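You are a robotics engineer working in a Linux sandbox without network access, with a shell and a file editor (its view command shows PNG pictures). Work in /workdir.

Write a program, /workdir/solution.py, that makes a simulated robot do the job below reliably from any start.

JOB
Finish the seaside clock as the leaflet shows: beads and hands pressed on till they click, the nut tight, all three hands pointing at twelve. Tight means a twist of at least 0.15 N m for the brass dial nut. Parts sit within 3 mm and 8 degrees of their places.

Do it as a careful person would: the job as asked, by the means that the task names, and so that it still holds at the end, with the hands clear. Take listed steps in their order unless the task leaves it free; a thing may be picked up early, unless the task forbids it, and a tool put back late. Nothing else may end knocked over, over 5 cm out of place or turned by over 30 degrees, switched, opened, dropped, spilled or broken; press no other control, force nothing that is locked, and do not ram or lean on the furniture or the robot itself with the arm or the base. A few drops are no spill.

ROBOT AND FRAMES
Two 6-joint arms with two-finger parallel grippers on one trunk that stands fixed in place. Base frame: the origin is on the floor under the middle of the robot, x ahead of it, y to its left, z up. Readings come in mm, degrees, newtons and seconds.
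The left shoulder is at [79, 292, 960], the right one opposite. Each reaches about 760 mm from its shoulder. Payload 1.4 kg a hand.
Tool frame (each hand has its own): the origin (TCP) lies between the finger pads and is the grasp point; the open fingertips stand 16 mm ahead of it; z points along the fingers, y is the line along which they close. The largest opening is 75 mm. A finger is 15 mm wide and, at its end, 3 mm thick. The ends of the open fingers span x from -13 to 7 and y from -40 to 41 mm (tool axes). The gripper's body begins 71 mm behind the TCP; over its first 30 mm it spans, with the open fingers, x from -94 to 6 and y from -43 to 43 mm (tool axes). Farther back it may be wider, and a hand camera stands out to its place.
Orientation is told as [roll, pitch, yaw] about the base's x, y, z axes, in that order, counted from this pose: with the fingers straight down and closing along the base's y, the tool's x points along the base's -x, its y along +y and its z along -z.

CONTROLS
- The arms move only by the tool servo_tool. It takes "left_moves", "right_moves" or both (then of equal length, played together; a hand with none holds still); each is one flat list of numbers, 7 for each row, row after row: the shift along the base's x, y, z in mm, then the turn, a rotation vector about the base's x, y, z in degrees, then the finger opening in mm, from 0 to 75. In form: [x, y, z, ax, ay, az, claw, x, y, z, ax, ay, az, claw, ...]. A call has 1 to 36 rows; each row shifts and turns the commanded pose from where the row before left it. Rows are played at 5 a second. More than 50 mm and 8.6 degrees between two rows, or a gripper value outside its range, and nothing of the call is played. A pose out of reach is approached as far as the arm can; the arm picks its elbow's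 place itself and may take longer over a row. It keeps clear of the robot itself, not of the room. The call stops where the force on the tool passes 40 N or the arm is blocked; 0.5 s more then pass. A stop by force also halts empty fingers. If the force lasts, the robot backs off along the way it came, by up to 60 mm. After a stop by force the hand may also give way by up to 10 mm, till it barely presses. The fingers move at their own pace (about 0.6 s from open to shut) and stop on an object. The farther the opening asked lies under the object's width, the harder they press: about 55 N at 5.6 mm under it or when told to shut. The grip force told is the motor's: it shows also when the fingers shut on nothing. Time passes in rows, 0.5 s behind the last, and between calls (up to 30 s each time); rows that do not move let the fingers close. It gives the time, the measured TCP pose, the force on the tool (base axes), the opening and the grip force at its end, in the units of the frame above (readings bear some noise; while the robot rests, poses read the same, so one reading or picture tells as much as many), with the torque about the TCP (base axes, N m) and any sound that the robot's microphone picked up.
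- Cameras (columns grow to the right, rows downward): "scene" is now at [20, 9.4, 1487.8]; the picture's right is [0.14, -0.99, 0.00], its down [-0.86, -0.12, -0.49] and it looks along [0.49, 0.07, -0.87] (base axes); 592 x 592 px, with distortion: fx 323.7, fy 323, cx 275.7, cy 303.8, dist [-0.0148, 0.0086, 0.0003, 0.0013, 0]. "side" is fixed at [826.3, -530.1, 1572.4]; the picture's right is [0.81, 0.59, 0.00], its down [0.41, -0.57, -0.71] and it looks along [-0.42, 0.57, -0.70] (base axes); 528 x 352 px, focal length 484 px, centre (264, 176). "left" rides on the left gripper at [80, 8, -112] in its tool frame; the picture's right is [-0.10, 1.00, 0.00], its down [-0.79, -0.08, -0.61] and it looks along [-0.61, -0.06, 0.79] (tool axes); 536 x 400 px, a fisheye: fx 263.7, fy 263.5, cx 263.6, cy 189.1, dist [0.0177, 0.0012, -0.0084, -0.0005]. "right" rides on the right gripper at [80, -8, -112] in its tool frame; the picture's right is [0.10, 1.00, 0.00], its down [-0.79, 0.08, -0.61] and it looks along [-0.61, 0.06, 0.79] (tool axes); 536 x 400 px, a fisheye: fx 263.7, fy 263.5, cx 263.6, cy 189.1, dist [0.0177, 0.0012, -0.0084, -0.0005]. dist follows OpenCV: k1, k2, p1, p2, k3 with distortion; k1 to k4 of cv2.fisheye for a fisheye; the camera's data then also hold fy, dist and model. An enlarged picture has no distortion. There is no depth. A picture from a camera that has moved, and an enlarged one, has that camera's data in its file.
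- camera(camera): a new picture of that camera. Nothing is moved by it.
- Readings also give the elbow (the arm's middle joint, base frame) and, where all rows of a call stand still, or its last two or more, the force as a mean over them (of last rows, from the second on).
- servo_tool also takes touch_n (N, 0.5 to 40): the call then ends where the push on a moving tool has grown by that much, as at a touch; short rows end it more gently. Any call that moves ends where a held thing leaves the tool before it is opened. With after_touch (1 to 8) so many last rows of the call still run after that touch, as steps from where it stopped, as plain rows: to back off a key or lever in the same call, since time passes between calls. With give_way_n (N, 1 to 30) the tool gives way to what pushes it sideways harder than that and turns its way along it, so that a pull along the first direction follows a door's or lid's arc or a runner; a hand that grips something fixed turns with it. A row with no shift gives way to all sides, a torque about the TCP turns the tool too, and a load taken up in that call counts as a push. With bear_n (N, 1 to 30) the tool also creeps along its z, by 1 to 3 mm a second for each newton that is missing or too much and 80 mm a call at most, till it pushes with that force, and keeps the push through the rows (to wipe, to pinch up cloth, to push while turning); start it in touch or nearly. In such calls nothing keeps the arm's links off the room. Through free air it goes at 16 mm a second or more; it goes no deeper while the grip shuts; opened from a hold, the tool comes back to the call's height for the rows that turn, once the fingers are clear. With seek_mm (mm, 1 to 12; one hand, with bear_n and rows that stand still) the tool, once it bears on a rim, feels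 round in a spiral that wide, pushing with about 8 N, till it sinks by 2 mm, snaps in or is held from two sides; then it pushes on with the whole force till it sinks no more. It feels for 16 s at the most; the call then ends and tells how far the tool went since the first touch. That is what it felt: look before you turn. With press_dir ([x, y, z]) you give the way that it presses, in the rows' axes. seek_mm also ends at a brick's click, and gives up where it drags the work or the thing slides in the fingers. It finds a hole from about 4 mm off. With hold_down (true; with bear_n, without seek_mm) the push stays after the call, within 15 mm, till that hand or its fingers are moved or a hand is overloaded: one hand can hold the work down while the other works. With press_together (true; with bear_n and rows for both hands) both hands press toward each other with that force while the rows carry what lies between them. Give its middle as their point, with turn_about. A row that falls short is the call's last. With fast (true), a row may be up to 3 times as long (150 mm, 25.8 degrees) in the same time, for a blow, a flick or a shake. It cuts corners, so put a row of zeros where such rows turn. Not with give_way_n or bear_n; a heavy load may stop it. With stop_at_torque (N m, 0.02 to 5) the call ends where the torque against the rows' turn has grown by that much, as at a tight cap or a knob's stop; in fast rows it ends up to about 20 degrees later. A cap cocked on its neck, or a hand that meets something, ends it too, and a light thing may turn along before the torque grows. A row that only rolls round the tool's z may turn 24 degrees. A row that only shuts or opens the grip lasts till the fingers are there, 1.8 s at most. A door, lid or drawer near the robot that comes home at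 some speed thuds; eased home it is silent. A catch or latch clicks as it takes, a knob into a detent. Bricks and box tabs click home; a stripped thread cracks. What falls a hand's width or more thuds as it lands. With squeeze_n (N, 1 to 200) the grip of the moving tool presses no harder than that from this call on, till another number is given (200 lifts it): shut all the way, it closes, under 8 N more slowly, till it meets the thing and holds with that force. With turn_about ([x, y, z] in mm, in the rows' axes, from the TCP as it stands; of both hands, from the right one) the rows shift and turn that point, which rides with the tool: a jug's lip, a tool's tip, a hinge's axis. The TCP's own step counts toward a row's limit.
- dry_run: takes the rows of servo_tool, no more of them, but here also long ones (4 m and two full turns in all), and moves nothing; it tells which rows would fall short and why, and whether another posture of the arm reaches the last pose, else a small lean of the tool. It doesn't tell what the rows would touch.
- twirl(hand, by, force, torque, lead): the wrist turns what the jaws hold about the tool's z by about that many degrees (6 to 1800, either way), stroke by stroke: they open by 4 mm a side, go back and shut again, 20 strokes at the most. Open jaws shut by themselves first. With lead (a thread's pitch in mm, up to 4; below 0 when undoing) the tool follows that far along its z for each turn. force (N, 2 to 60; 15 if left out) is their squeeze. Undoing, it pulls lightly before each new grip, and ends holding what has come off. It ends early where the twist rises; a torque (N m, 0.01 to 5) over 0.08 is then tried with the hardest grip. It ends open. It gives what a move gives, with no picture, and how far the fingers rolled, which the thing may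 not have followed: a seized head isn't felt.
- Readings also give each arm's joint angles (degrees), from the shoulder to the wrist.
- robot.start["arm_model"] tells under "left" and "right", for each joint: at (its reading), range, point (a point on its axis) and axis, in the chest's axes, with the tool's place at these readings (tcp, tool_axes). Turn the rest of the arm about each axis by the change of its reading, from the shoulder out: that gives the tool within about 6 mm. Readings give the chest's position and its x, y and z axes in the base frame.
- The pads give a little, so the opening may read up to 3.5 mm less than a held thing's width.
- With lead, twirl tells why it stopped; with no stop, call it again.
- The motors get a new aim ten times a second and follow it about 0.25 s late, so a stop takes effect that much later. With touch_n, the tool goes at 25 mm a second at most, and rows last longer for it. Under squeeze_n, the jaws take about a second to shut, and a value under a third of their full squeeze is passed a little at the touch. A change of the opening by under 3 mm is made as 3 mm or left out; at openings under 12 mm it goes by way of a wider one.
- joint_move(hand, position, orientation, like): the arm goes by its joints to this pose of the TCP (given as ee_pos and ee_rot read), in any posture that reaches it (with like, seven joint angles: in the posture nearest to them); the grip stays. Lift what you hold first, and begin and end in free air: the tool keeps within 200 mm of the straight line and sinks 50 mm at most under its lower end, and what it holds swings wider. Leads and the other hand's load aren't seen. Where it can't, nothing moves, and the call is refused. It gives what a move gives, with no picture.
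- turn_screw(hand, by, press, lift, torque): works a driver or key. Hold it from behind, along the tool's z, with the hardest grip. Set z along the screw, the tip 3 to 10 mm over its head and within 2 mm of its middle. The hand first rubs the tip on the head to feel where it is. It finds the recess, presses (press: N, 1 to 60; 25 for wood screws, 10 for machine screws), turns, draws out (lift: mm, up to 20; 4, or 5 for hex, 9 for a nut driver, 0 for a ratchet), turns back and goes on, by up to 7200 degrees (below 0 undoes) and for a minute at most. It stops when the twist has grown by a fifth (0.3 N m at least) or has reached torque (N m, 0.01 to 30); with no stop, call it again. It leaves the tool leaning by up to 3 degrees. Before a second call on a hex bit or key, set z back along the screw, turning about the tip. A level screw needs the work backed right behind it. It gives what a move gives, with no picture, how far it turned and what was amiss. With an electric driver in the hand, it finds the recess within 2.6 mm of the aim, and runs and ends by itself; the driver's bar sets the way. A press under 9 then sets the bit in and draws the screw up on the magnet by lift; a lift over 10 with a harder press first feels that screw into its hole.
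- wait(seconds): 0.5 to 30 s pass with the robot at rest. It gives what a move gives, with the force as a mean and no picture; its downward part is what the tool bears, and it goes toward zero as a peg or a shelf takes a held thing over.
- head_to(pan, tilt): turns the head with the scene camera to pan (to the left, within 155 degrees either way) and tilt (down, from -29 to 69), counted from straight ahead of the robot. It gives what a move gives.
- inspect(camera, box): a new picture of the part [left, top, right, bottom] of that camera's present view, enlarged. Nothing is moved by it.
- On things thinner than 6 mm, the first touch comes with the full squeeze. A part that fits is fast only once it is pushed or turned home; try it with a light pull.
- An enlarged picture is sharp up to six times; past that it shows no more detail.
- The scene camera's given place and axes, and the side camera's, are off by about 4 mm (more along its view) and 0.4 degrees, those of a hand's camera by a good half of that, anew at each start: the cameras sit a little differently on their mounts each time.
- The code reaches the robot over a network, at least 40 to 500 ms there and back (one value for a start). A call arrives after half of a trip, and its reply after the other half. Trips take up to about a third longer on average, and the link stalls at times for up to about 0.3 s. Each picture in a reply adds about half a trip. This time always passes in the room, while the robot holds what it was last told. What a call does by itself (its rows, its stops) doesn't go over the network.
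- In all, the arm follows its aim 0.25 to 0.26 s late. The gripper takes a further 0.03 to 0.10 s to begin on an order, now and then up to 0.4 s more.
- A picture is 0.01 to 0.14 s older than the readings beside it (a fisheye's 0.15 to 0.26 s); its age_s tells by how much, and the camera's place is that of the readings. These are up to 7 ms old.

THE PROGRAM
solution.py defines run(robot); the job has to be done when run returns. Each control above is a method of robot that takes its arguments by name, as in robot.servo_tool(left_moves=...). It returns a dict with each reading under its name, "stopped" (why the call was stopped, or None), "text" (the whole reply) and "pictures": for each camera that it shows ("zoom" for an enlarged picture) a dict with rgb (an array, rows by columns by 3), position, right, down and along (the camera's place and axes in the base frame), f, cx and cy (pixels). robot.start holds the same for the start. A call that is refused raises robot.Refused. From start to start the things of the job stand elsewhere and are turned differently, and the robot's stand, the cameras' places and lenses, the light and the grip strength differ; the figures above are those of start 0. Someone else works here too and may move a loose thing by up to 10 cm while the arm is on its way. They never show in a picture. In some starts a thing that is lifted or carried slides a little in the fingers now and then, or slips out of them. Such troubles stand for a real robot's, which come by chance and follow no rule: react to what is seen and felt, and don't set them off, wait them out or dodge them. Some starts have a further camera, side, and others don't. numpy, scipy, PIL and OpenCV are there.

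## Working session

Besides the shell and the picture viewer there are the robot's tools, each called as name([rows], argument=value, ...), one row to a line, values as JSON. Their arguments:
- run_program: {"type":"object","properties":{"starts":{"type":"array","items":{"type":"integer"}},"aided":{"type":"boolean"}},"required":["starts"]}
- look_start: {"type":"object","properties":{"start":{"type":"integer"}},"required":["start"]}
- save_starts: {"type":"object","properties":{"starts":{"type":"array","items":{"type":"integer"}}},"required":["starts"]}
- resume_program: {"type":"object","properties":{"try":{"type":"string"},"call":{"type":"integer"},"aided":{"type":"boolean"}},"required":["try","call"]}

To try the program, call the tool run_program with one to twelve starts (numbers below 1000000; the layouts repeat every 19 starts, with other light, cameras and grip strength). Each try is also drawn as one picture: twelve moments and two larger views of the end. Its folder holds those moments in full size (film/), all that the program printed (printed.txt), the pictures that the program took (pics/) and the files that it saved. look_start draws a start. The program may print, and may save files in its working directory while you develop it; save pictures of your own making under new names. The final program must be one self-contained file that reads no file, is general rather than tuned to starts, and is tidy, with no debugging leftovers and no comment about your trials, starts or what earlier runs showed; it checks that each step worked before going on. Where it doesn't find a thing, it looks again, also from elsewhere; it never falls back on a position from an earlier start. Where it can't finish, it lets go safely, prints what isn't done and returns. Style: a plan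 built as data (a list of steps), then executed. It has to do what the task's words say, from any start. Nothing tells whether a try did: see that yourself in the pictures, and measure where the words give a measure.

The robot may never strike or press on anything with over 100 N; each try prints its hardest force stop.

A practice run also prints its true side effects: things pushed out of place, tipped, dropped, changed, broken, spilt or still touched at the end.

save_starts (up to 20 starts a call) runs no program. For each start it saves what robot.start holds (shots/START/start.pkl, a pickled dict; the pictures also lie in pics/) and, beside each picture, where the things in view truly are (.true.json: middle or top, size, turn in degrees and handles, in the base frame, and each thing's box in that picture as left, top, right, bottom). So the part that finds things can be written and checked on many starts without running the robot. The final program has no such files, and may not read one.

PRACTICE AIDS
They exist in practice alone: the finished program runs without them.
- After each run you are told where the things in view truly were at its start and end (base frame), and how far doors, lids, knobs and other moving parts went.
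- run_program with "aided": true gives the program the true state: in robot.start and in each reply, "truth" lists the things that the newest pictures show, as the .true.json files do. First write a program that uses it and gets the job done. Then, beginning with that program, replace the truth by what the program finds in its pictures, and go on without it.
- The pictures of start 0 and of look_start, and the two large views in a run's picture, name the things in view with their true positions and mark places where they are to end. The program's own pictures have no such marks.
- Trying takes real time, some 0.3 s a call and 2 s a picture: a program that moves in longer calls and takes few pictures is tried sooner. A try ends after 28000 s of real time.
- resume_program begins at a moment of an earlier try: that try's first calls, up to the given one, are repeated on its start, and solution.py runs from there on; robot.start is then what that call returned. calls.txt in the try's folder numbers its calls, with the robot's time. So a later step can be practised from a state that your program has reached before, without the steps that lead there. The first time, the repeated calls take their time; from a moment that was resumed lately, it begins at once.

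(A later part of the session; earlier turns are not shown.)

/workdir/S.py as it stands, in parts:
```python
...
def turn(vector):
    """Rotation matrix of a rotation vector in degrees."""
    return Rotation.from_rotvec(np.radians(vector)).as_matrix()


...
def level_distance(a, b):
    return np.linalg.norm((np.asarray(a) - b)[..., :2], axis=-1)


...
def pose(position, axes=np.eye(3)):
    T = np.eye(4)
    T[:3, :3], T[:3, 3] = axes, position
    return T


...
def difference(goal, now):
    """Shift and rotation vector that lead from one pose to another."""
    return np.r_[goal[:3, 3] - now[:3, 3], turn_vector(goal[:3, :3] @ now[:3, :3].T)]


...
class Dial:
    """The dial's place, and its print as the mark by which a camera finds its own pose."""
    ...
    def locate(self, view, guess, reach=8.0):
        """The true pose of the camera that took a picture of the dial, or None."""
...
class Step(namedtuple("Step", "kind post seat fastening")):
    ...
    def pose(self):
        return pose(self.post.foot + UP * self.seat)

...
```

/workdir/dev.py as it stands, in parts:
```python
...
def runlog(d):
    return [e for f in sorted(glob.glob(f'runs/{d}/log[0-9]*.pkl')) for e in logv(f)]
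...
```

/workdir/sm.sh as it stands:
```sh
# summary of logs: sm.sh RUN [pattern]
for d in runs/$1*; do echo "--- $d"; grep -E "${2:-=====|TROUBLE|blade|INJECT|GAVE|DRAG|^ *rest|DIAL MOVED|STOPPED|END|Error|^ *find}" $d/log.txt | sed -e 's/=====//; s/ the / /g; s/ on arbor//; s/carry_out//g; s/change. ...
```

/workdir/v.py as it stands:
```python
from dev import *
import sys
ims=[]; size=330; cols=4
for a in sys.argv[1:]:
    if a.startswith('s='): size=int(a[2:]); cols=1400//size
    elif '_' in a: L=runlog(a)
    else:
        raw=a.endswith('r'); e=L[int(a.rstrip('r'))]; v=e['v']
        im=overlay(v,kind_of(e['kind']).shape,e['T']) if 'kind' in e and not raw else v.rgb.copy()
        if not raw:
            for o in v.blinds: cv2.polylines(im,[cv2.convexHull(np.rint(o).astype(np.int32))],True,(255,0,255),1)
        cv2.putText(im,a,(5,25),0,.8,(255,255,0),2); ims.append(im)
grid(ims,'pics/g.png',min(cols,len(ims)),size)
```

run_program(starts=[76,77,81,83,86,88,91,94])

```text
start 76: the program ran to its end; ended at 1105 s after 701 calls; force stops 0; side effects: ck minute is still touched; picture: runs/022_start76/film.png
truly, at the start (base frame, mm): white dial collar middle [273.0, 404.0, 761.0], turned -82.0 degrees; red flower bead middle [407.0, -160.0, 757.0], turned -82.0 degrees; pink flower bead middle [355.0, -27.0, 757.0], turned -65.0 degrees; white flower bead middle [456.0, -44.0, 757.0], turned -82.0 degrees; yellow flower bead middle [302.0, -253.0, 746.0], turned 39.0 degrees; white flower bead middle [392.0, -53.0, 757.0], turned -82.0 degrees; pink flower bead middle [505.0, -87.0, 757.0], turned -175.0 degrees; yellow flower bead middle [522.0, -8.0, 757.0], turned 152.0 degrees; pink flower bead middle [385.0, -119.0, 757.0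], turned 171.0 degrees; white flower bead middle [319.0, -129.0, 757.0], turned -80.0 degrees; yellow flower bead middle [286.0, -76.0, 757.0], turned 147.0 degrees; white flower bead middle [451.0, -212.0, 746.0], turned 70.0 degrees; pink flower bead middle [385.0, 0.0, 757.0], turned -82.0 degrees; brass dial nut middle [257.0, 253.0, 755.0], turned 163.0 degrees; hour hand middle [382.0, 444.0, 762.0], turned -82.0 degrees; minute hand middle [402.0, 381.0, 762.0], turned -82.0 degrees
truly, at the end (base frame, mm): white dial collar middle [274.0, 404.0, 761.0], turned -82.0 degrees; red flower bead middle [408.0, -160.0, 757.0], turned -82.0 degrees; pink flower bead middle [356.0, -27.0, 757.0], turned -65.0 degrees; white flower bead middle [457.0, -44.0, 757.0], turned -82.0 degrees; yellow flower bead middle [302.0, -253.0, 746.0], turned 39.0 degrees; white flower bead middle [393.0, -53.0, 757.0], turned -82.0 degrees; pink flower bead middle [506.0, -87.0, 757.0], turned -175.0 degrees; yellow flower bead middle [523.0, -8.0, 757.0], turned 152.0 degrees; pink flower bead middle [386.0, -119.0, 757.0], turned 171.0 degrees; white flower bead middle [320.0, -129.0, 757.0], turned -80.0 degrees; yellow flower bead middle [287.0, -76.0, 757.0], turned 147.0 degrees; white flower bead middle [451.0, -212.0, 746.0], turned 70.0 degrees; pink flower bead middle [385.0, 0.0, 757.0], turned -82.0 degrees; brass dial nut middle [258.0, 253.0, 755.0], turned 163.0 degrees; hour hand middle [554.0, 156.0, 790.0], turned -80.0 degrees; minute hand middle [565.0, 157.0, 805.0], turned 100.0 degrees
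CRASH r(r,b,*a,**k)
              ~~~~~^^^^^^^^^^^^
  File "solution.py", line 1967, in _call
    if NC[0]>CAP[0]: raise RuntimeError('cap')
                     ^^^^^^^^^^^^^^^^^^^^^^^^^
RuntimeError: cap

start 77: the program ran to its end; ended at 901 s after 701 calls; force stops 0; side effects: none; picture: runs/022_start77/film.png
truly, at the start (base frame, mm): white dial collar middle [318.0, 248.0, 761.0], turned -85.0 degrees; red flower bead middle [423.0, -322.0, 757.0], turned -85.0 degrees; pink flower bead middle [282.0, -88.0, 757.0], turned 0.0 degrees; white flower bead middle [479.0, -209.0, 757.0], turned -85.0 degrees; yellow flower bead middle [359.0, -327.0, 757.0], turned -85.0 degrees; white flower bead middle [414.0, -214.0, 757.0], turned -85.0 degrees; pink flower bead middle [468.0, -267.0, 757.0], turned -71.0 degrees; yellow flower bead middle [506.0, -152.0, 757.0], turned -89.0 degrees; pink flower bead middle [432.0, -282.0, 757.0], turned -21.0 degrees; white flower bead middle [354.0, -274.0, 757.0], turned -85.0 degrees; yellow flower bead middle [311.0, -247.0, 757.0], turned -116.0 degrees; white flower bead middle [479.0, -331.0, 757.0], turned -20.0 degrees; pink flower bead middle [391.0, -152.0, 757.0], turned 52.0 degrees; brass dial nut middle [318.0, 199.0, 755.0], turned 89.0 degrees; hour hand middle [430.0, 283.0, 762.0], turned -85.0 degrees; minute hand middle [446.0, 219.0, 762.0], turned -85.0 degrees
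truly, at the end (base frame, mm): white dial collar middle [320.0, 248.0, 761.0], turned -85.0 degrees; red flower bead middle [424.0, -322.0, 757.0], turned -85.0 degrees; pink flower bead middle [285.0, -88.0, 757.0], turned 0.0 degrees; white flower bead middle [480.0, -208.0, 757.0], turned -85.0 degrees; yellow flower bead middle [362.0, -327.0, 757.0], turned -85.0 degrees; white flower bead middle [415.0, -214.0, 757.0], turned -85.0 degrees; pink flower bead middle [469.0, -267.0, 757.0], turned -71.0 degrees; yellow flower bead middle [507.0, -152.0, 757.0], turned -89.0 degrees; pink flower bead middle [433.0, -282.0, 757.0], turned -21.0 degrees; white flower bead middle [358.0, -273.0, 757.0], turned -85.0 degrees; yellow flower bead middle [314.0, -247.0, 757.0], turned -116.0 degrees; white flower bead middle [480.0, -331.0, 757.0], turned -20.0 degrees; pink flower bead middle [393.0, -152.0, 757.0], turned 52.0 degrees; brass dial nut middle [320.0, 199.0, 755.0], turned 88.0 degrees; hour hand middle [495.0, 468.0, 742.0], turned 92.0 degrees; minute hand middle [447.0, 219.0, 762.0], turned -85.0 degrees
CRASH r(r,b,*a,**k)
              ~~~~~^^^^^^^^^^^^
  File "solution.py", line 1967, in _call
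    if NC[0]>CAP[0]: raise RuntimeError('cap')
                     ^^^^^^^^^^^^^^^^^^^^^^^^^
RuntimeError: cap

start 81: the program ran to its end; ended at 812 s after 701 calls; force stops 0; side effects: none; picture: runs/022_start81/film.png
truly, at the start (base frame, mm): white dial collar middle [451.0, 222.0, 761.0], turned -90.0 degrees; red flower bead middle [488.0, -369.0, 757.0], turned -2.0 degrees; pink flower bead middle [366.0, -223.0, 746.0], turned 100.0 degrees; white flower bead middle [619.0, -250.0, 757.0], turned -5.0 degrees; yellow flower bead middle [464.0, -436.0, 746.0], turned 108.0 degrees; white flower bead middle [504.0, -247.0, 757.0], turned -90.0 degrees; pink flower bead middle [527.0, -341.0, 757.0], turned 167.0 degrees; yellow flower bead middle [547.0, -180.0, 757.0], turned 35.0 degrees; pink flower bead middle [491.0, -327.0, 757.0], turned 26.0 degrees; white flower bead middle [419.0, -352.0, 757.0], turned -123.0 degrees; yellow flower bead middle [439.0, -247.0, 757.0], turned -90.0 degrees; white flower bead middle [598.0, -420.0, 746.0], turned 96.0 degrees; pink flower bead middle [508.0, -211.0, 757.0], turned 11.0 degrees; brass dial nut middle [388.0, 51.0, 755.0], turned 173.0 degrees; hour hand middle [565.0, 246.0, 762.0], turned -90.0 degrees; minute hand middle [575.0, 181.0, 762.0], turned -90.0 degrees
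truly, at the end (base frame, mm): white dial collar middle [451.0, 222.0, 761.0], turned -90.0 degrees; red flower bead middle [563.0, -367.0, 757.0], turned -2.0 degrees; pink flower bead middle [366.0, -223.0, 746.0], turned 100.0 degrees; white flower bead middle [619.0, -250.0, 757.0], turned -5.0 degrees; yellow flower bead middle [464.0, -436.0, 746.0], turned 108.0 degrees; white flower bead middle [504.0, -247.0, 757.0], turned -90.0 degrees; pink flower bead middle [527.0, -341.0, 757.0], turned 167.0 degrees; yellow flower bead middle [547.0, -180.0, 757.0], turned 35.0 degrees; pink flower bead middle [491.0, -327.0, 757.0], turned 26.0 degrees; white flower bead middle [419.0, -352.0, 757.0], turned -123.0 degrees; yellow flower bead middle [439.0, -247.0, 757.0], turned -90.0 degrees; white flower bead middle [598.0, -420.0, 746.0], turned 96.0 degrees; pink flower bead middle [508.0, -211.0, 757.0], turned 11.0 degrees; brass dial nut middle [388.0, 51.0, 755.0], turned 173.0 degrees; hour hand middle [574.0, -49.0, 790.0], turned -90.0 degrees; minute hand middle [584.0, -48.0, 797.0], turned -90.0 degrees
CRASH r(r,b,*a,**k)
              ~~~~~^^^^^^^^^^^^
  File "solution.py", line 1967, in _call
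    if NC[0]>CAP[0]: raise RuntimeError('cap')
                     ^^^^^^^^^^^^^^^^^^^^^^^^^
RuntimeError: cap

start 83: the program ran to its end; ended at 1064 s after 677 calls; force stops 0; side effects: none; picture: runs/022_start83/film.png
truly, at the start (base frame, mm): white dial collar middle [414.0, 177.0, 761.0], turned -99.0 degrees; red flower bead middle [362.0, -474.0, 746.0], turned 136.0 degrees; pink flower bead middle [315.0, -232.0, 757.0], turned -24.0 degrees; white flower bead middle [524.0, -307.0, 757.0], turned -118.0 degrees; yellow flower bead middle [267.0, -415.0, 757.0], turned -164.0 degrees; white flower bead middle [420.0, -308.0, 757.0], turned 139.0 degrees; pink flower bead middle [495.0, -391.0, 757.0], turned 125.0 degrees; yellow flower bead middle [491.0, -278.0, 757.0], turned -7.0 degrees; pink flower bead middle [388.0, -349.0, 757.0], turned -99.0 degrees; white flower bead middle [319.0, -400.0, 757.0], turned 2.0 degrees; yellow flower bead middle [281.0, -300.0, 757.0], turned -99.0 degrees; white flower bead middle [427.0, -439.0, 757.0], turned 23.0 degrees; pink flower bead middle [395.0, -268.0, 757.0], turned 77.0 degrees; brass dial nut middle [396.0, 130.0, 755.0], turned -125.0 degrees; hour hand middle [530.0, 184.0, 762.0], turned -99.0 degrees; minute hand middle [530.0, 118.0, 762.0], turned -99.0 degrees
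truly, at the end (base frame, mm): white dial collar middle [414.0, 177.0, 761.0], turned -99.0 degrees; red flower bead middle [362.0, -474.0, 746.0], turned 136.0 degrees; pink flower bead middle [315.0, -232.0, 757.0], turned -24.0 degrees; white flower bead middle [524.0, -307.0, 757.0], turned -118.0 degrees; yellow flower bead middle [267.0, -415.0, 757.0], turned -164.0 degrees; white flower bead middle [420.0, -308.0, 757.0], turned 139.0 degrees; pink flower bead middle [495.0, -391.0, 757.0], turned 125.0 degrees; yellow flower bead middle [491.0, -278.0, 757.0], turned -7.0 degrees; pink flower bead middle [388.0, -349.0, 757.0], turned -99.0 degrees; white flower bead middle [319.0, -400.0, 757.0], turned 2.0 degrees; yellow flower bead middle [281.0, -300.0, 757.0], turned -99.0 degrees; white flower bead middle [427.0, -439.0, 757.0], turned 23.0 degrees; pink flower bead middle [395.0, -268.0, 757.0], turned 77.0 degrees; brass dial nut middle [396.0, 130.0, 755.0], turned -125.0 degrees; hour hand middle [495.0, -109.0, 790.0], turned -99.0 degrees; minute hand middle [505.0, -111.0, 797.0], turned -99.0 degrees
gave up the second hand does not sit on the arbor
Not done: the second hand on the arbor.

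start 86: the program ran to its end; ended at 386 s after 359 calls; force stops 0; side effects: none; picture: runs/022_start86/film.png
truly, at the start (base frame, mm): white dial collar middle [319.0, 275.0, 761.0], turned -91.0 degrees; red flower bead middle [346.0, -353.0, 746.0], turned 82.0 degrees; pink flower bead middle [321.0, -137.0, 757.0], turned 27.0 degrees; white flower bead middle [462.0, -193.0, 757.0], turned -70.0 degrees; yellow flower bead middle [296.0, -318.0, 757.0], turned -53.0 degrees; white flower bead middle [365.0, -195.0, 757.0], turned -91.0 degrees; pink flower bead middle [472.0, -275.0, 757.0], turned -7.0 degrees; yellow flower bead middle [431.0, -143.0, 757.0], turned -91.0 degrees; pink flower bead middle [364.0, -249.0, 757.0], turned -91.0 degrees; white flower bead middle [329.0, -254.0, 757.0], turned -12.0 degrees; yellow flower bead middle [232.0, -179.0, 751.0], turned -123.0 degrees; white flower bead middle [404.0, -362.0, 746.0], turned 80.0 degrees; pink flower bead middle [379.0, -146.0, 757.0], turned -75.0 degrees; brass dial nut middle [339.0, 212.0, 755.0], turned 7.0 degrees; hour hand middle [434.0, 297.0, 762.0], turned -91.0 degrees; minute hand middle [443.0, 232.0, 762.0], turned -91.0 degrees
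truly, at the end (base frame, mm): white dial collar middle [319.0, 275.0, 761.0], turned -91.0 degrees; red flower bead middle [346.0, -353.0, 746.0], turned 82.0 degrees; pink flower bead middle [321.0, -137.0, 757.0], turned 27.0 degrees; white flower bead middle [462.0, -193.0, 757.0], turned -70.0 degrees; yellow flower bead middle [296.0, -318.0, 757.0], turned -53.0 degrees; white flower bead middle [365.0, -195.0, 757.0], turned -91.0 degrees; pink flower bead middle [472.0, -275.0, 757.0], turned -7.0 degrees; yellow flower bead middle [431.0, -143.0, 757.0], turned -91.0 degrees; pink flower bead middle [364.0, -249.0, 757.0], turned -91.0 degrees; white flower bead middle [329.0, -254.0, 757.0], turned -12.0 degrees; yellow flower bead middle [232.0, -179.0, 751.0], turned -123.0 degrees; white flower bead middle [404.0, -362.0, 746.0], turned 80.0 degrees; pink flower bead middle [379.0, -146.0, 757.0], turned -75.0 degrees; brass dial nut middle [339.0, 212.0, 755.0], turned 7.0 degrees; hour hand middle [438.0, 2.0, 790.0], turned -91.0 degrees; minute hand middle [448.0, 2.0, 797.0], turned -91.0 degrees
gave up the second hand does not sit on the arbor
Not done: the second hand on the arbor.

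start 88: the program ran to its end; ended at 460 s after 354 calls; force stops 2, the hardest at 42 N; side effects: none; picture: runs/022_start88/film.png
truly, at the start (base frame, mm): white dial collar middle [270.0, 432.0, 761.0], turned -81.0 degrees; red flower bead middle [453.0, -185.0, 746.0], turned 78.0 degrees; pink flower bead middle [355.0, 30.0, 757.0], turned -19.0 degrees; white flower bead middle [488.0, -25.0, 757.0], turned 167.0 degrees; yellow flower bead middle [341.0, -207.0, 746.0], turned -24.0 degrees; white flower bead middle [403.0, -2.0, 757.0], turned 165.0 degrees; pink flower bead middle [460.0, -102.0, 757.0], turned 7.0 degrees; yellow flower bead middle [519.0, 42.0, 757.0], turned 69.0 degrees; pink flower bead middle [407.0, -75.0, 757.0], turned -81.0 degrees; white flower bead middle [293.0, -106.0, 757.0], turned -25.0 degrees; yellow flower bead middle [371.0, -32.0, 757.0], turned -143.0 degrees; white flower bead middle [394.0, -193.0, 746.0], turned 8.0 degrees; pink flower bead middle [390.0, 31.0, 757.0], turned -81.0 degrees; brass dial nut middle [332.0, 292.0, 755.0], turned -83.0 degrees; hour hand middle [378.0, 475.0, 762.0], turned -81.0 degrees; minute hand middle [399.0, 413.0, 762.0], turned -81.0 degrees
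truly, at the end (base frame, mm): white dial collar middle [270.0, 432.0, 761.0], turned -81.0 degrees; red flower bead middle [453.0, -185.0, 746.0], turned 78.0 degrees; pink flower bead middle [356.0, 30.0, 757.0], turned -19.0 degrees; white flower bead middle [488.0, -25.0, 757.0], turned 167.0 degrees; yellow flower bead middle [341.0, -207.0, 746.0], turned -24.0 degrees; white flower bead middle [403.0, -2.0, 757.0], turned 165.0 degrees; pink flower bead middle [460.0, -102.0, 757.0], turned 7.0 degrees; yellow flower bead middle [519.0, 42.0, 757.0], turned 69.0 degrees; pink flower bead middle [407.0, -75.0, 757.0], turned -81.0 degrees; white flower bead middle [293.0, -106.0, 757.0], turned -25.0 degrees; yellow flower bead middle [371.0, -32.0, 757.0], turned -143.0 degrees; white flower bead middle [394.0, -193.0, 746.0], turned 8.0 degrees; pink flower bead middle [390.0, 31.0, 757.0], turned -81.0 degrees; brass dial nut middle [332.0, 292.0, 755.0], turned -83.0 degrees; hour hand middle [435.0, 186.0, 790.0], turned -80.0 degrees; minute hand middle [445.0, 187.0, 797.0], turned -81.0 degrees
gave up the left arm was stopped: stopped in row 2 (left hand): the force on the tool passed its limit at 42 N (the readings are from after the stop); the commanded pose is now the measured one
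Not done: the second hand on the arbor.

start 91: the program ran to its end; ended at 713 s after 585 calls; force stops 0; side effects: none; picture: runs/022_start91/film.png
truly, at the start (base frame, mm): white dial collar middle [300.0, 247.0, 761.0], turned -94.0 degrees; red flower bead middle [287.0, -314.0, 757.0], turned -121.0 degrees; pink flower bead middle [230.0, -186.0, 757.0], turned 98.0 degrees; white flower bead middle [460.0, -230.0, 757.0], turned 86.0 degrees; yellow flower bead middle [231.0, -314.0, 757.0], turned -129.0 degrees; white flower bead middle [322.0, -225.0, 757.0], turned -94.0 degrees; pink flower bead middle [362.0, -286.0, 757.0], turned 1.0 degrees; yellow flower bead middle [391.0, -176.0, 757.0], turned -94.0 degrees; pink flower bead middle [318.0, -279.0, 757.0], turned -94.0 degrees; white flower bead middle [271.0, -254.0, 757.0], turned -90.0 degrees; yellow flower bead middle [237.0, -225.0, 757.0], turned 54.0 degrees; white flower bead middle [328.0, -378.0, 746.0], turned -59.0 degrees; pink flower bead middle [326.0, -171.0, 757.0], turned -94.0 degrees; brass dial nut middle [229.0, 210.0, 755.0], turned -40.0 degrees; hour hand middle [416.0, 264.0, 762.0], turned -94.0 degrees; minute hand middle [421.0, 198.0, 762.0], turned -94.0 degrees
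truly, at the end (base frame, mm): white dial collar middle [300.0, 247.0, 761.0], turned -94.0 degrees; red flower bead middle [287.0, -314.0, 757.0], turned -121.0 degrees; pink flower bead middle [230.0, -186.0, 757.0], turned 98.0 degrees; white flower bead middle [460.0, -230.0, 757.0], turned 86.0 degrees; yellow flower bead middle [231.0, -314.0, 757.0], turned -129.0 degrees; white flower bead middle [322.0, -225.0, 757.0], turned -94.0 degrees; pink flower bead middle [362.0, -286.0, 757.0], turned 1.0 degrees; yellow flower bead middle [391.0, -176.0, 757.0], turned -94.0 degrees; pink flower bead middle [318.0, -279.0, 757.0], turned -94.0 degrees; white flower bead middle [271.0, -254.0, 757.0], turned -90.0 degrees; yellow flower bead middle [237.0, -225.0, 757.0], turned 54.0 degrees; white flower bead middle [328.0, -378.0, 746.0], turned -59.0 degrees; pink flower bead middle [326.0, -171.0, 757.0], turned -94.0 degrees; brass dial nut middle [229.0, 210.0, 755.0], turned -40.0 degrees; hour hand middle [405.0, -31.0, 790.0], turned -94.0 degrees; minute hand middle [427.0, 176.0, 754.0], turned -115.0 degrees
gave up the fingers did not shut on the minute hand
Not done: the minute hand on the arbor.

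start 94: the program ran to its end; ended at 960 s after 701 calls; force stops 0; side effects: none; picture: runs/022_start94/film.png
truly, at the start (base frame, mm): white dial collar middle [421.0, 348.0, 761.0], turned -87.0 degrees; red flower bead middle [538.0, -215.0, 757.0], turned 27.0 degrees; pink flower bead middle [462.0, -42.0, 757.0], turned 102.0 degrees; white flower bead middle [608.0, -131.0, 757.0], turned 109.0 degrees; yellow flower bead middle [423.0, -293.0, 746.0], turned -106.0 degrees; white flower bead middle [504.0, -117.0, 757.0], turned -87.0 degrees; pink flower bead middle [587.0, -169.0, 757.0], turned -85.0 degrees; yellow flower bead middle [600.0, -46.0, 757.0], turned 29.0 degrees; pink flower bead middle [495.0, -167.0, 757.0], turned 118.0 degrees; white flower bead middle [441.0, -194.0, 757.0], turned -99.0 degrees; yellow flower bead middle [439.0, -121.0, 757.0], turned -87.0 degrees; white flower bead middle [618.0, -292.0, 746.0], turned 60.0 degrees; pink flower bead middle [501.0, -63.0, 757.0], turned -87.0 degrees; brass dial nut middle [451.0, 293.0, 755.0], turned -26.0 degrees; hour hand middle [533.0, 380.0, 762.0], turned -87.0 degrees; minute hand middle [547.0, 316.0, 762.0], turned -87.0 degrees
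truly, at the end (base frame, mm): white dial collar middle [421.0, 348.0, 761.0], turned -87.0 degrees; red flower bead middle [538.0, -215.0, 757.0], turned 27.0 degrees; pink flower bead middle [462.0, -42.0, 757.0], turned 102.0 degrees; white flower bead middle [608.0, -131.0, 757.0], turned 109.0 degrees; yellow flower bead middle [423.0, -293.0, 746.0], turned -106.0 degrees; white flower bead middle [504.0, -117.0, 757.0], turned -87.0 degrees; pink flower bead middle [587.0, -169.0, 757.0], turned -85.0 degrees; yellow flower bead middle [600.0, -46.0, 757.0], turned 29.0 degrees; pink flower bead middle [495.0, -167.0, 757.0], turned 118.0 degrees; white flower bead middle [441.0, -194.0, 757.0], turned -99.0 degrees; yellow flower bead middle [439.0, -121.0, 757.0], turned -87.0 degrees; white flower bead middle [618.0, -292.0, 746.0], turned 60.0 degrees; pink flower bead middle [501.0, -63.0, 757.0], turned -87.0 degrees; brass dial nut middle [451.0, 293.0, 755.0], turned -26.0 degrees; hour hand middle [561.0, 86.0, 790.0], turned -86.0 degrees; minute hand middle [534.0, 327.0, 756.0], turned 10.0 degrees
CRASH r(r,b,*a,**k)
              ~~~~~^^^^^^^^^^^^
  File "solution.py", line 1967, in _call
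    if NC[0]>CAP[0]: raise RuntimeError('cap')
                     ^^^^^^^^^^^^^^^^^^^^^^^^^
RuntimeError: cap
```

```bash
cd /workdir; sh sm.sh 022 "=====|TROUBLE|blade|INJECT|GAVE|DRAG|^ *rest|STOPPED|DROPS" 62 1700 | sed -e 's/ t [0-9.]*;/;/g; s/ in tool / t/g; s/off12 //g'
```

```text
--- runs/022_start76
hour call 50;DROPS True;INJECT at 2.2 [ 20.9 184.8 820.6];TROUBLE injected | call 78 pic 33 | thread;hour AGAIN call 94;DRAG call 116;DRAG call 131;DRAG call 150;DRAG call 167;DRAG call 184;DRAG call 209;DRAG call 225;DRAG call 240;rest 3.3 hd 46 tilt 24 lean 4 [317. 568.9 740. ];blade 98 held 1.4 t1.9;blade 105 FINAL -0.3 t1.4;minute call 323;INJECT at 1.1 [ -6.5 221.7 818.1];TROUBLE injected | call 338 pic 109 | thread;minute AGAIN call 354;blade 129 held 0.6 t0.5;TROUBLE dial is not where it was | call 461 pic 141 | thread t;rest 3.1 hd 25 tilt 16 lean 3 [317. 568.9 740. ];minute AGAIN call 483;blade 163 held -0.0 t-0.3;TROUBLE dial is not where it was | call 619 pic 181 | thread t;rest 1.9 hd 7 tilt 20 lean 2 [365.5 222.2 751. ];minute AGAIN call 645;blade 207 held -2.8 t-2.4;

--- runs/022_start77
hour call 46;DROPS True;INJECT at 2.3 [ 28.6 173.8 825.3];TROUBLE injected | call 76 pic 31 | thread;hour AGAIN call 92;blade 51 held -2.9 t-4.5;TROUBLE hour does not go over arbor | call 337 pic 94 | thread;rest 2.9 hd 24 tilt 36 lean 5 [359.5 431.9 740. ];hour AGAIN call 359;blade 116 held -2.5 t-3.5;TROUBLE hour does not go over arbor | call 664 pic 180 | threa;rest 2.0 hd 24 tilt 28 lean 4 [359.5 431.9 740. ];hour AGAIN call 690;

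--- runs/022_start81
hour call 46;DROPS True;INJECT at 3.5 [ 17.8 50.5 822.3];TROUBLE injected | call 81 pic 32 | thread;hour AGAIN call 97;blade 52 held 0.9 t0.8;blade 59 FINAL 0.5 t1.1;minute call 146;INJECT at 2.9 [ 17.2 84.9 822.8];TROUBLE injected | call 165 pic 63 | thread;minute AGAIN call 181;blade 83 held 0.4 t1.7;blade 94 FINAL 0.5 t1.4;second call 237;INJECT at 3.7 [ 0.9 16.6 815.5];TROUBLE injected | call 254 pic 98 | thread;second AGAIN call 270;TROUBLE fingers did not shut on second | call 289 pic 114 | fe;second AGAIN call 305;

--- runs/022_start83
TROUBLE prepare left camera does not show dial | call 32 pic 1;TROUBLE prepare left camera does not show dial | call 82 pic 3;TROUBLE prepare left camera does not show dial | call 130 pic ;TROUBLE prepare left camera does not show dial | call 180 pic ;hour call 242;DROPS True;INJECT at 1.2 [ 4. 277.8 822.8];TROUBLE injected | call 275 pic 122 | thread;hour AGAIN call 291;TROUBLE fingers did not shut on hour | call 309 pic 138 | fetc;hour AGAIN call 325;DRAG call 337;rest 8.8 hd -21 tilt 40 lean 5 [ 327.5 -538.5 740. ];blade 169 held 16.3 t18.0;TROUBLE hour has shifted in fingers | call 400 pic 169 | threa;rest 1.7 hd -42 tilt 16 lean 2 [ 327.5 -538.5 740. ];hour AGAIN call 422;blade 191 held -1.2 t-1.4;blade 198 FINAL -0.0 t-1.5;minute call 467;INJECT at 3.2 [ 16.4 59.7 824.2];TROUBLE injected | call 486 pic 202 | thread;minute AGAIN call 502;blade 222 held 1.8 t2.5;blade 229 FINAL -0.0 t2.5;second call 554;INJECT at 0.9 [ -9.2 164.3 816.7];TROUBLE injected | call 571 pic 233 | thread;second AGAIN call 587;TROUBLE second does not sit | call 597 pic 249 | seated;second AGAIN call 613;TROUBLE second does not sit | call 623 pic 265 | seated;second AGAIN call 639;TROUBLE second does not sit | call 649 pic 281 | seated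;second AGAIN call 665;TROUBLE second does not sit | call 675 pic 297 | seated;GAVE UP second does not sit;

--- runs/022_start86
hour call 46;DROPS True;INJECT at 3.8 [ 7.2 20. 822.6];TROUBLE injected | call 79 pic 32 | thread;hour AGAIN call 95;rest 2.9 hd 24 tilt 0 lean 4 [356.9 431.1 740. ];blade 58 held -1.9 t-2.0;blade 65 FINAL -0.3 t-2.4;minute call 153;INJECT at 0.5 [-11.8 230.5 798.4];TROUBLE injected | call 170 pic 69 | thread;minute AGAIN call 186;blade 89 held 0.8 t2.4;blade 96 FINAL -0.3 t2.0;second call 236;INJECT at 2.8 [ 5.9 70.1 820.8];TROUBLE injected | call 253 pic 100 | thread;second AGAIN call 269;TROUBLE second does not sit | call 279 pic 116 | seated;second AGAIN call 295;TROUBLE second does not sit | call 305 pic 132 | seated;second AGAIN call 321;TROUBLE second does not sit | call 331 pic 148 | seated;second AGAIN call 347;TROUBLE second does not sit | call 357 pic 164 | seated;GAVE UP second does not sit;

--- runs/022_start88
hour call 46;DROPS True;INJECT at 1.0 [ -9.7 297.2 819.1];TROUBLE injected | call 74 pic 31 | thread;hour AGAIN call 90;blade 51 held 0.2 t0.4;blade 58 FINAL 1.0 t0.5;minute call 132;INJECT at 3.1 [ 13. 72.2 820.5];TROUBLE injected | call 147 pic 62 | thread;minute AGAIN call 163;blade 82 held 0.8 t0.4;blade 89 FINAL 0.2 t0.5;second call 211;INJECT at 2.2 [ 3.9 104.6 819.1];TROUBLE injected | call 228 pic 93 | thread;second AGAIN call 244;TROUBLE second does not sit | call 254 pic 109 | seated;second AGAIN call 270;STOPPED stopped in row 3 (left): force on tool passed its limi;TROUBLE left arm was stopped: stopped in row 3 (left): force o;second AGAIN call 306;TROUBLE second does not sit | call 316 pic 141 | seated;second AGAIN call 332;STOPPED stopped in row 2 (left): force on tool passed its limi;TROUBLE left arm was stopped: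 stopped in row 2 (left): force o;GAVE UP left arm was stopped: stopped in row 2 (left): force o;

--- runs/022_start91
hour call 48;DROPS True;INJECT at 2.1 [ 23.9 200.4 824.3];TROUBLE injected | call 83 pic 34 | thread;hour AGAIN call 99;blade 54 held -0.4 t-0.1;blade 61 FINAL -0.0 t-0.2;minute call 139;INJECT at 1.2 [ -2.8 221.2 818.9];TROUBLE injected | call 157 pic 65 | thread;minute AGAIN call 173;DRAG call 195;DRAG call 214;TROUBLE fingers did not shut on minute | call 247 pic 100 | fe;minute AGAIN call 263;DRAG call 273;TROUBLE fingers did not shut on minute | call 311 pic 122 | fe;minute AGAIN call 327;DRAG call 337;TROUBLE fingers did not shut on minute | call 379 pic 144 | fe;minute AGAIN call 395;DRAG call 405;TROUBLE fingers did not shut on minute | call 431 pic 163 | fe;GAVE UP fingers did not shut on minute;second call 431;INJECT at 3.8 [ 2. 8.4 821.8];TROUBLE injected | call 448 pic 167 | thread;second AGAIN call 464;rest 50.7 hd 126 tilt -60 lean 76 [378.3 420. 740. ];STOPPED stopped in row 33 (left): arm was blocked (forearm on ;TROUBLE left arm was stopped: stopped in row 33 (left): arm wa;STOPPED stopped in row 4 (left): arm was blocked; commanded po;TROUBLE recover left arm was stopped: stopped in row 4 (left):;rest 51.1 hd 103 tilt -60 lean 76 [403.3 418.3 740. ];TROUBLE recover left arm finds no way | call 507 pic 194 | rec;rest 52.4 hd -79 tilt -60 lean 76 [355.1 446.7 740. ];second AGAIN call 528;blade 229 held -1.2 t-0.4;blade 236 FINAL 0.5 t-0.2;

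--- runs/022_start94
hour call 46;DROPS True;INJECT at 3.6 [ 8.8 37.6 818.7];TROUBLE injected | call 73 pic 31 | thread;hour AGAIN call 89;blade 51 held -0.3 t-0.0;blade 58 FINAL -0.3 t-1.1;minute call 126;STOPPED stopped in row 4 (left): held thing left tool; command;TROUBLE part slipped from left | call 143 pic 62 | thread trac;minute AGAIN call 159;DRAG call 189;DRAG call 290;TROUBLE minute is not where it was | call 318 pic 128 | fetch ;minute AGAIN call 334;DRAG call 348;DRAG call 369;TROUBLE minute is not where it was | call 430 pic 161 | fetch ;minute AGAIN call 446;DRAG call 464;DRAG call 618;TROUBLE minute cannot be got into a grip that fits | call 650 ;minute AGAIN call 666;
```

```bash
cd /workdir && head -40 runs/022_start83/log.txt | cut -c1-120; python3 v.py s=280 022_start83 6r 7r 8r 9r 10r 11r 12r 13r 14r 15r
```

```text
 sight 6 False [0. 0. 0. 0. 0. 0.] 
 sight 7 False [0. 0. 0. 0. 0. 0.] 
 sight 8 False [0. 0. 0. 0. 0. 0.] 
 sight 9 False [0. 0. 0. 0. 0. 0.] 
 sight 10 True [ 2.   0.3 -4.9  0.1  6.   1.1] 
 sight 11 False [0. 0. 0. 0. 0. 0.] 
TROUBLE prepare the left camera does not show the dial | call 32 pic 11 | prepare calibrate
RECOVER call 32
 note c0.95 y0.79 r0.78 n0.77 y0.76 w0.73 p0.69 w0.69 h0.68 y0.67 s0.66 p0.66 p0.66 w0.65 p0.64 m0.63 w0.57
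 sight 29 False [0. 0. 0. 0. 0. 0.] 
 sight 30 False [0. 0. 0. 0. 0. 0.] 
 sight 31 False [0. 0. 0. 0. 0. 0.] 
 sight 32 False [0. 0. 0. 0. 0. 0.] 
 sight 33 True [-0.7  1.3 -1.2  0.   0.1  0. ] 
 sight 34 False [0. 0. 0. 0. 0. 0.] 
TROUBLE prepare the left camera does not show the dial | call 82 pic 34 | prepare calibrate
RECOVER call 82
 note c0.94 y0.79 r0.78 n0.77 y0.76 w0.71 p0.69 w0.68 y0.68 h0.67 p0.67 s0.66 w0.66 p0.65 p0.64 m0.64 w0.55
 sight 51 False [0. 0. 0. 0. 0. 0.] 
 sight 52 False [0. 0. 0. 0. 0. 0.] 
 sight 53 False [0. 0. 0. 0. 0. 0.] 
 sight 54 False [0. 0. 0. 0. 0. 0.] 
 sight 55 True [ 0.1 -1.1 -0.5  0.1  0.  -0.1] 
 sight 56 False [0. 0. 0. 0. 0. 0.] 
TROUBLE prepare the left camera does not show the dial | call 130 pic 56 | prepare calibrate
RECOVER call 130
 note c0.94 y0.79 r0.78 n0.77 y0.76 w0.70 p0.69 w0.69 h0.68 y0.67 p0.67 p0.66 s0.65 p0.65 w0.64 m0.63 w0.56
 sight 74 False [0. 0. 0. 0. 0. 0.] 
 sight 75 False [0. 0. 0. 0. 0. 0.] 
 sight 76 False [0. 0. 0. 0. 0. 0.] 
 sight 77 True [ 0.3  7.1  2.3  1.3  1.3 -0.1] 
 sight 78 True [ 1.5 -0.8 -0.7 -0.3 -0.1  0.1] 
 sight 79 False [0. 0. 0. 0. 0. 0.] 
TROUBLE prepare the left camera does not show the dial | call 180 pic 79 | prepare calibrate
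RECOVER call 180
 note c0.94 y0.80 r0.78 n0.77 y0.75 w0.72 h0.68 w0.68 y0.68 p0.66 w0.65 p0.65 s0.65 p0.65 p0.64 m0.63 w0.55
 sight 96 True [-0.7  2.  -1.7  1.3 -0.6 -0.1] 
 sight 97 True [-0.8  0.5 -2.7 -0.   0.2 -0.3] 
 sight 98 True [ 2.8  0.9  0.4 -0.3 -0.5  0.2] 
 sight 99 True [-0.3  0.3  2.1  0.1  0.2  0.1] 
```

View /workdir/pics/g.png

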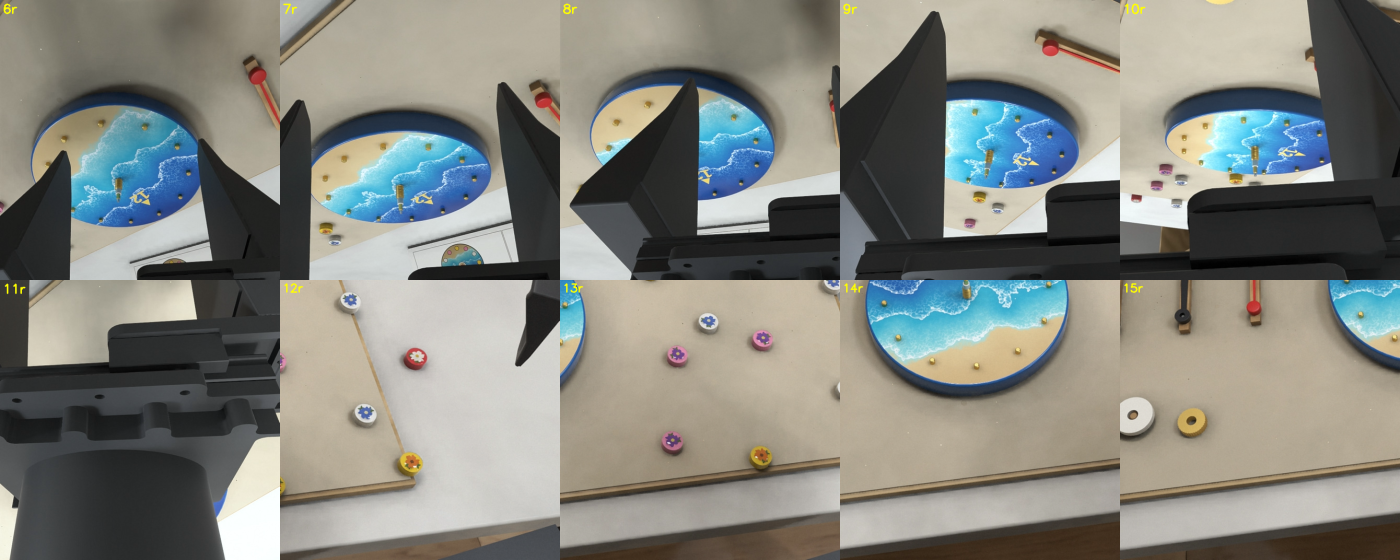

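```bash
cd /workdir && cat > t11.py <<'EOF'
from dev import *
from S import *
import time
L=runlog('022_start83')
T=[e for e in L[:22] if e['tag']=='tile']; e=min(T,key=lambda e:level_distance(e['P'],e['dial'][:3,3])); d=Dial(e['v'],e['dial'][:3,3]); print(difference(d.T,e['dial']).round(1))
for i in range(6,12):
    v=L[i]['v']; out=[]
    for reach in (15,25,40):
      t0=time.process_time(); o=[]
      for a in (0,3,-3,6,-6,9,-9):
        r=d.locate(v,v.T@pose([0,0,0],turn([a,0,0])),reach); o.append('-' if r is None else '%d'%a)
        if r is not None: out.append(difference(r,v.T))
      print(i,reach,' '.join(o),'%.2fs'%((time.process_time()-t0)/7),end=' | ')
    print(np.mean(out,0).round(1) if out else '',np.ptp(out,axis=0).round(1) if out else '')
EOF
python3 t11.py; grep -h "errors" runs/02[12]*/log.txt | cut -c1-62 | awk '{ $1=$1; print }' | paste - - 
```

```text
[ 0.  0. -0.  0.  0.  0.]
6 15 - - - - - - - 0.07s | 6 25 - - - 6 - - - 0.16s | 6 40 - 3 - 6 - 9 - 0.28s | [15.3 10.5  1.4  5.4  4.2  1. ] [0. 0. 0. 0. 0. 0.]
7 15 - - - - - - - 0.06s | 7 25 - - - 6 - - - 0.15s | 7 40 - - - 6 - 9 - 0.25s | [14.   9.8  0.3  5.2  4.1  0.6] [0. 0. 0. 0. 0. 0.]
8 15 - - - - - - - 0.06s | 8 25 - - - 6 - - - 0.15s | 8 40 - 3 - 6 - 9 - 0.28s | [17.6  9.1  2.5  5.3  4.1  1. ] [0. 0. 0. 0. 0. 0.]
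9 15 - 3 - - - - - 0.09s | 9 25 - 3 - - - - - 0.16s | 9 40 0 3 - 6 - - - 0.29s | [10.   4.8  1.1  2.3  5.8  1. ] [0. 0. 0. 0. 0. 0.]
10 15 - 3 - - - - - 0.09s | 10 25 - 3 - - - - - 0.15s | 10 40 0 3 - - - - - 0.26s | [ 7.9 -0.3 -3.8  0.1  6.   1.2] [0.1 0.1 0.1 0.  0.  0. ]
11 15 - - - - - - - 0.05s | 11 25 - - - - - - - 0.11s | 11 40 - - - - - - - 0.19s |  
errors left [-0.8 0.1 1. 1.9 2.5 -0. 12.8 -4.4 -0.2 -1.9	errors right [ 0.4 0.3 0. -1.3 -1.8 0.4 -4.3 -2.4 1.5 0.
errors left [ 0.3 0.1 0.5 2.1 -0.4 -3.6 4.6 0.2 -1.6 -0.1	errors right [-0.5 0.5 -0.3 1.2 1.1 2.3 -2.9 2.7 -2.4 -2.
errors left [ -0.6 -0.1 -0.2 -2.8 0.9 -4.2 -11.5 -5.8	errors right [ 0.5 0. 0.1 0.2 -3. 1. -1.2 0.2 0. -0.
errors left [ 0.6 0.2 0.5 1.8 -0. 2.6 13.7 1.5 0.6 -0.8	errors right [ 0.8 0.1 0.2 0.9 -1.2 -2.4 14. -0.4 0.7 -0.
errors left [ 0.5 0.4 0.8 1.7 -1.4 0.2 9.8 4. 0.3 -2.	errors right [-0.6 0.8 -0.1 1.7 2. 3.6 6.5 0.6 1.3 -1.
errors left [ 0.5 0.1 -0.1 -0.3 0.2 0.6 2.7 3.3 0.2 -0.1	errors right [ 0.3 0.5 -0.3 2.6 -0.1 2.9 16.3 5.2 -0.2 -0.
errors left [-0.7 0.1 1.1 1.7 2.4 -0.3 13. 0.4 -0.4 -1.8	errors right [ 0.5 0.1 0.4 -1.6 -1.8 0.2 -2.3 3.2 2.2 -1.
errors left [ 0.3 0.4 -0. 2.3 -0.4 -3.1 0.2 -1.9 -2.3 -1.7	errors right [-0.3 0.4 -0.4 1.4 1. 2.5 -3.4 -1.4 -3.1 -1.
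errors left [ 0.4 0.1 0.4 1.8 -0. 2.5 14.1 0.1 0.4 -1.	errors right [ 0.6 0.1 0.2 0.7 -1.2 -2.6 12.8 -2.3 1. -0.
errors left [ 0.3 0.8 0.3 5.9 0.2 0.4 27.9 -0.9 -1.5 -0.4	errors right [ 0.5 0.1 -0.2 -1.6 -0.3 -2. -1.8 -5.2 -1.6 -2.
errors left [ 0.6 0.3 0.2 2.4 -0. -1.9 4. -0.7 -3.2 -1.8	errors right [-0.2 0.4 -0.2 -1.8 1.7 2.8 -9.8 -0.8 -0.4 -1.
errors left [ 0.1 0.5 0.6 1.8 -1.5 0.2 7.2 1.8 0.1 -2.6	errors right [-1. 0.6 0.1 1.7 2. 3.5 1.9 -1.7 0.9 -0.
errors left [ 0.1 0.3 0. 2.2 0.7 1.2 8.4 -0.6 -2.7 -2.2	errors right [-0.1 0.5 0.1 0.5 0.1 -0.7 4.6 -2.8 -1.1 -1.
errors left [ 0.4 -0. 0.2 -0.5 0.2 0.2 2.5 -1.1 0.8 -0.4	errors right [ 0.4 0.5 0. 2.3 -0.1 2.6 17.6 0.8 0.6 -0.
```

```bash
cd /workdir && grep -E "examine|^ *find" runs/022_start77/log.txt | head -5 | cut -c1-140; awk '/blade 51/{t=1} t' runs/022_start77/log.txt | grep -vE "settle|refit" | head -16 | cut -c1-120; echo; awk '/minute hand on the arbor AGAIN/{t=1} t' runs/022_start76/log.txt | grep -E "examine|find|MOVED|load|press 31" | head -16 | cut -c1-140; python3 v.py s=340 022_start77 45r 47r 50r 54r 022_start76 123r 125r 128r 132r
```

```text
find hour hand s0.66 lean0 hd5 [403.4 280.  759. ]
examine 28 hour hand s0.66 lean0 hd5 [403.4 280.  759. ] -> hour hand s0.68 lean0 hd5 [401.7 283.  759. ]
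find hour hand s0.64 lean0 hd-15 [457.1 182.7 751. ]
examine 45 hour hand s0.64 lean0 hd-15 [457.1 182.7 751. ] -> hour hand s0.69 lean0 hd-17 [457.1 183.9 751. ]
  examine 106 hour hand s0.54 lean6 hd19 [357.2 432.8 742.5] -> hour hand s0.41 lean0 hd6 [360.5 433.6 740. ]
 blade 51 held off12 -2.9 in tool -4.5 change [-0.2  1.9 -2.6]
 sight 52 True [ 0.6  1.1 -0.3 -0.   0.1  0.1] 
 press 3.0 [-0.   0.2 12.5] [3.04, -2.94, 5.21]
 sight 53 True [ 0.8 -0.2  0.8  0.  -0.1 -0. ] 
 load True [ 0.7 -0.  -1.7] 0.2
 press 6 [ 0.6  0.2 12.3] [0.03, -0.24, 7.88]
 press 9 [-0.3  0.4 11. ] [0.35, -0.37, 11.17]
 press 12 [-0.7  1.  10.3] [-0.17, -0.27, 12.76]
 press 16 [-1.1  1.2  9.3] [2.04, -2.62, 18.31]
 press 20 [-3.1  2.5  7.3] [1.06, -1.98, 20.86]
 press 24 [-4.3  2.9  5.3] [0.54, -1.0, 24.9]
 press 28 [-6.   4.1  0.5] [2.52, -2.85, 27.87]
 press 31 [-6.3  4.5 -1.4] [1.78, -2.84, 31.17]
 press 0 [ 0.1 -0.8 12.5] [-0.74, 0.45, 3.85]
 sight 55 True [-2.5 -2.5 -0.8 -0.1  0.3 -0.4] 
 press 3.0 [ 8.8  3.2 20. ] [-5.24, 1.02, 2.84]

find minute hand s0.73 lean0 hd23 [382.6 354.1 751. ]
examine 123 minute hand s0.73 lean0 hd23 [382.6 354.1 751. ] -> minute hand s0.66 lean0 hd23 [381.9 355.7 751. ]
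 load True [-0.9 -0.3 21.5] 0.0
 load True [-0.9  0.9  8.4] -0.0
 load True [-0.  -0.1  1.1] -0.4
 press 31 [-6.5  4.2 10.3] [1.51, -0.54, 30.52]
 load True [-4.6 -0.2  3.5] -1.8
  load True [-70.  433.  -35.1] 16.7
  examine 153 minute hand s0.36 lean6 hd26 [317.  569.3 750.8] -> minute hand s0.57 lean0 hd26 [327.2 576.  740. ]
find minute hand s0.57 lean0 hd26 [327.2 576.  740. ]
examine 157 minute hand s0.57 lean0 hd26 [327.2 576.  740. ] -> minute hand s0.59 lean0 hd26 [327.5 573.5 740. ]
 load True [ 0.2  0.7 22.8] -0.2
 load True [-0.9  0.1  8. ] 0.5
 load True [ 0.8 -1.3  5.7] 0.1
 load True [-0.6  0.  -0.5] 0.9
 press 31 [-6.9  3.7  9.3] [2.66, -1.43, 31.13]
```

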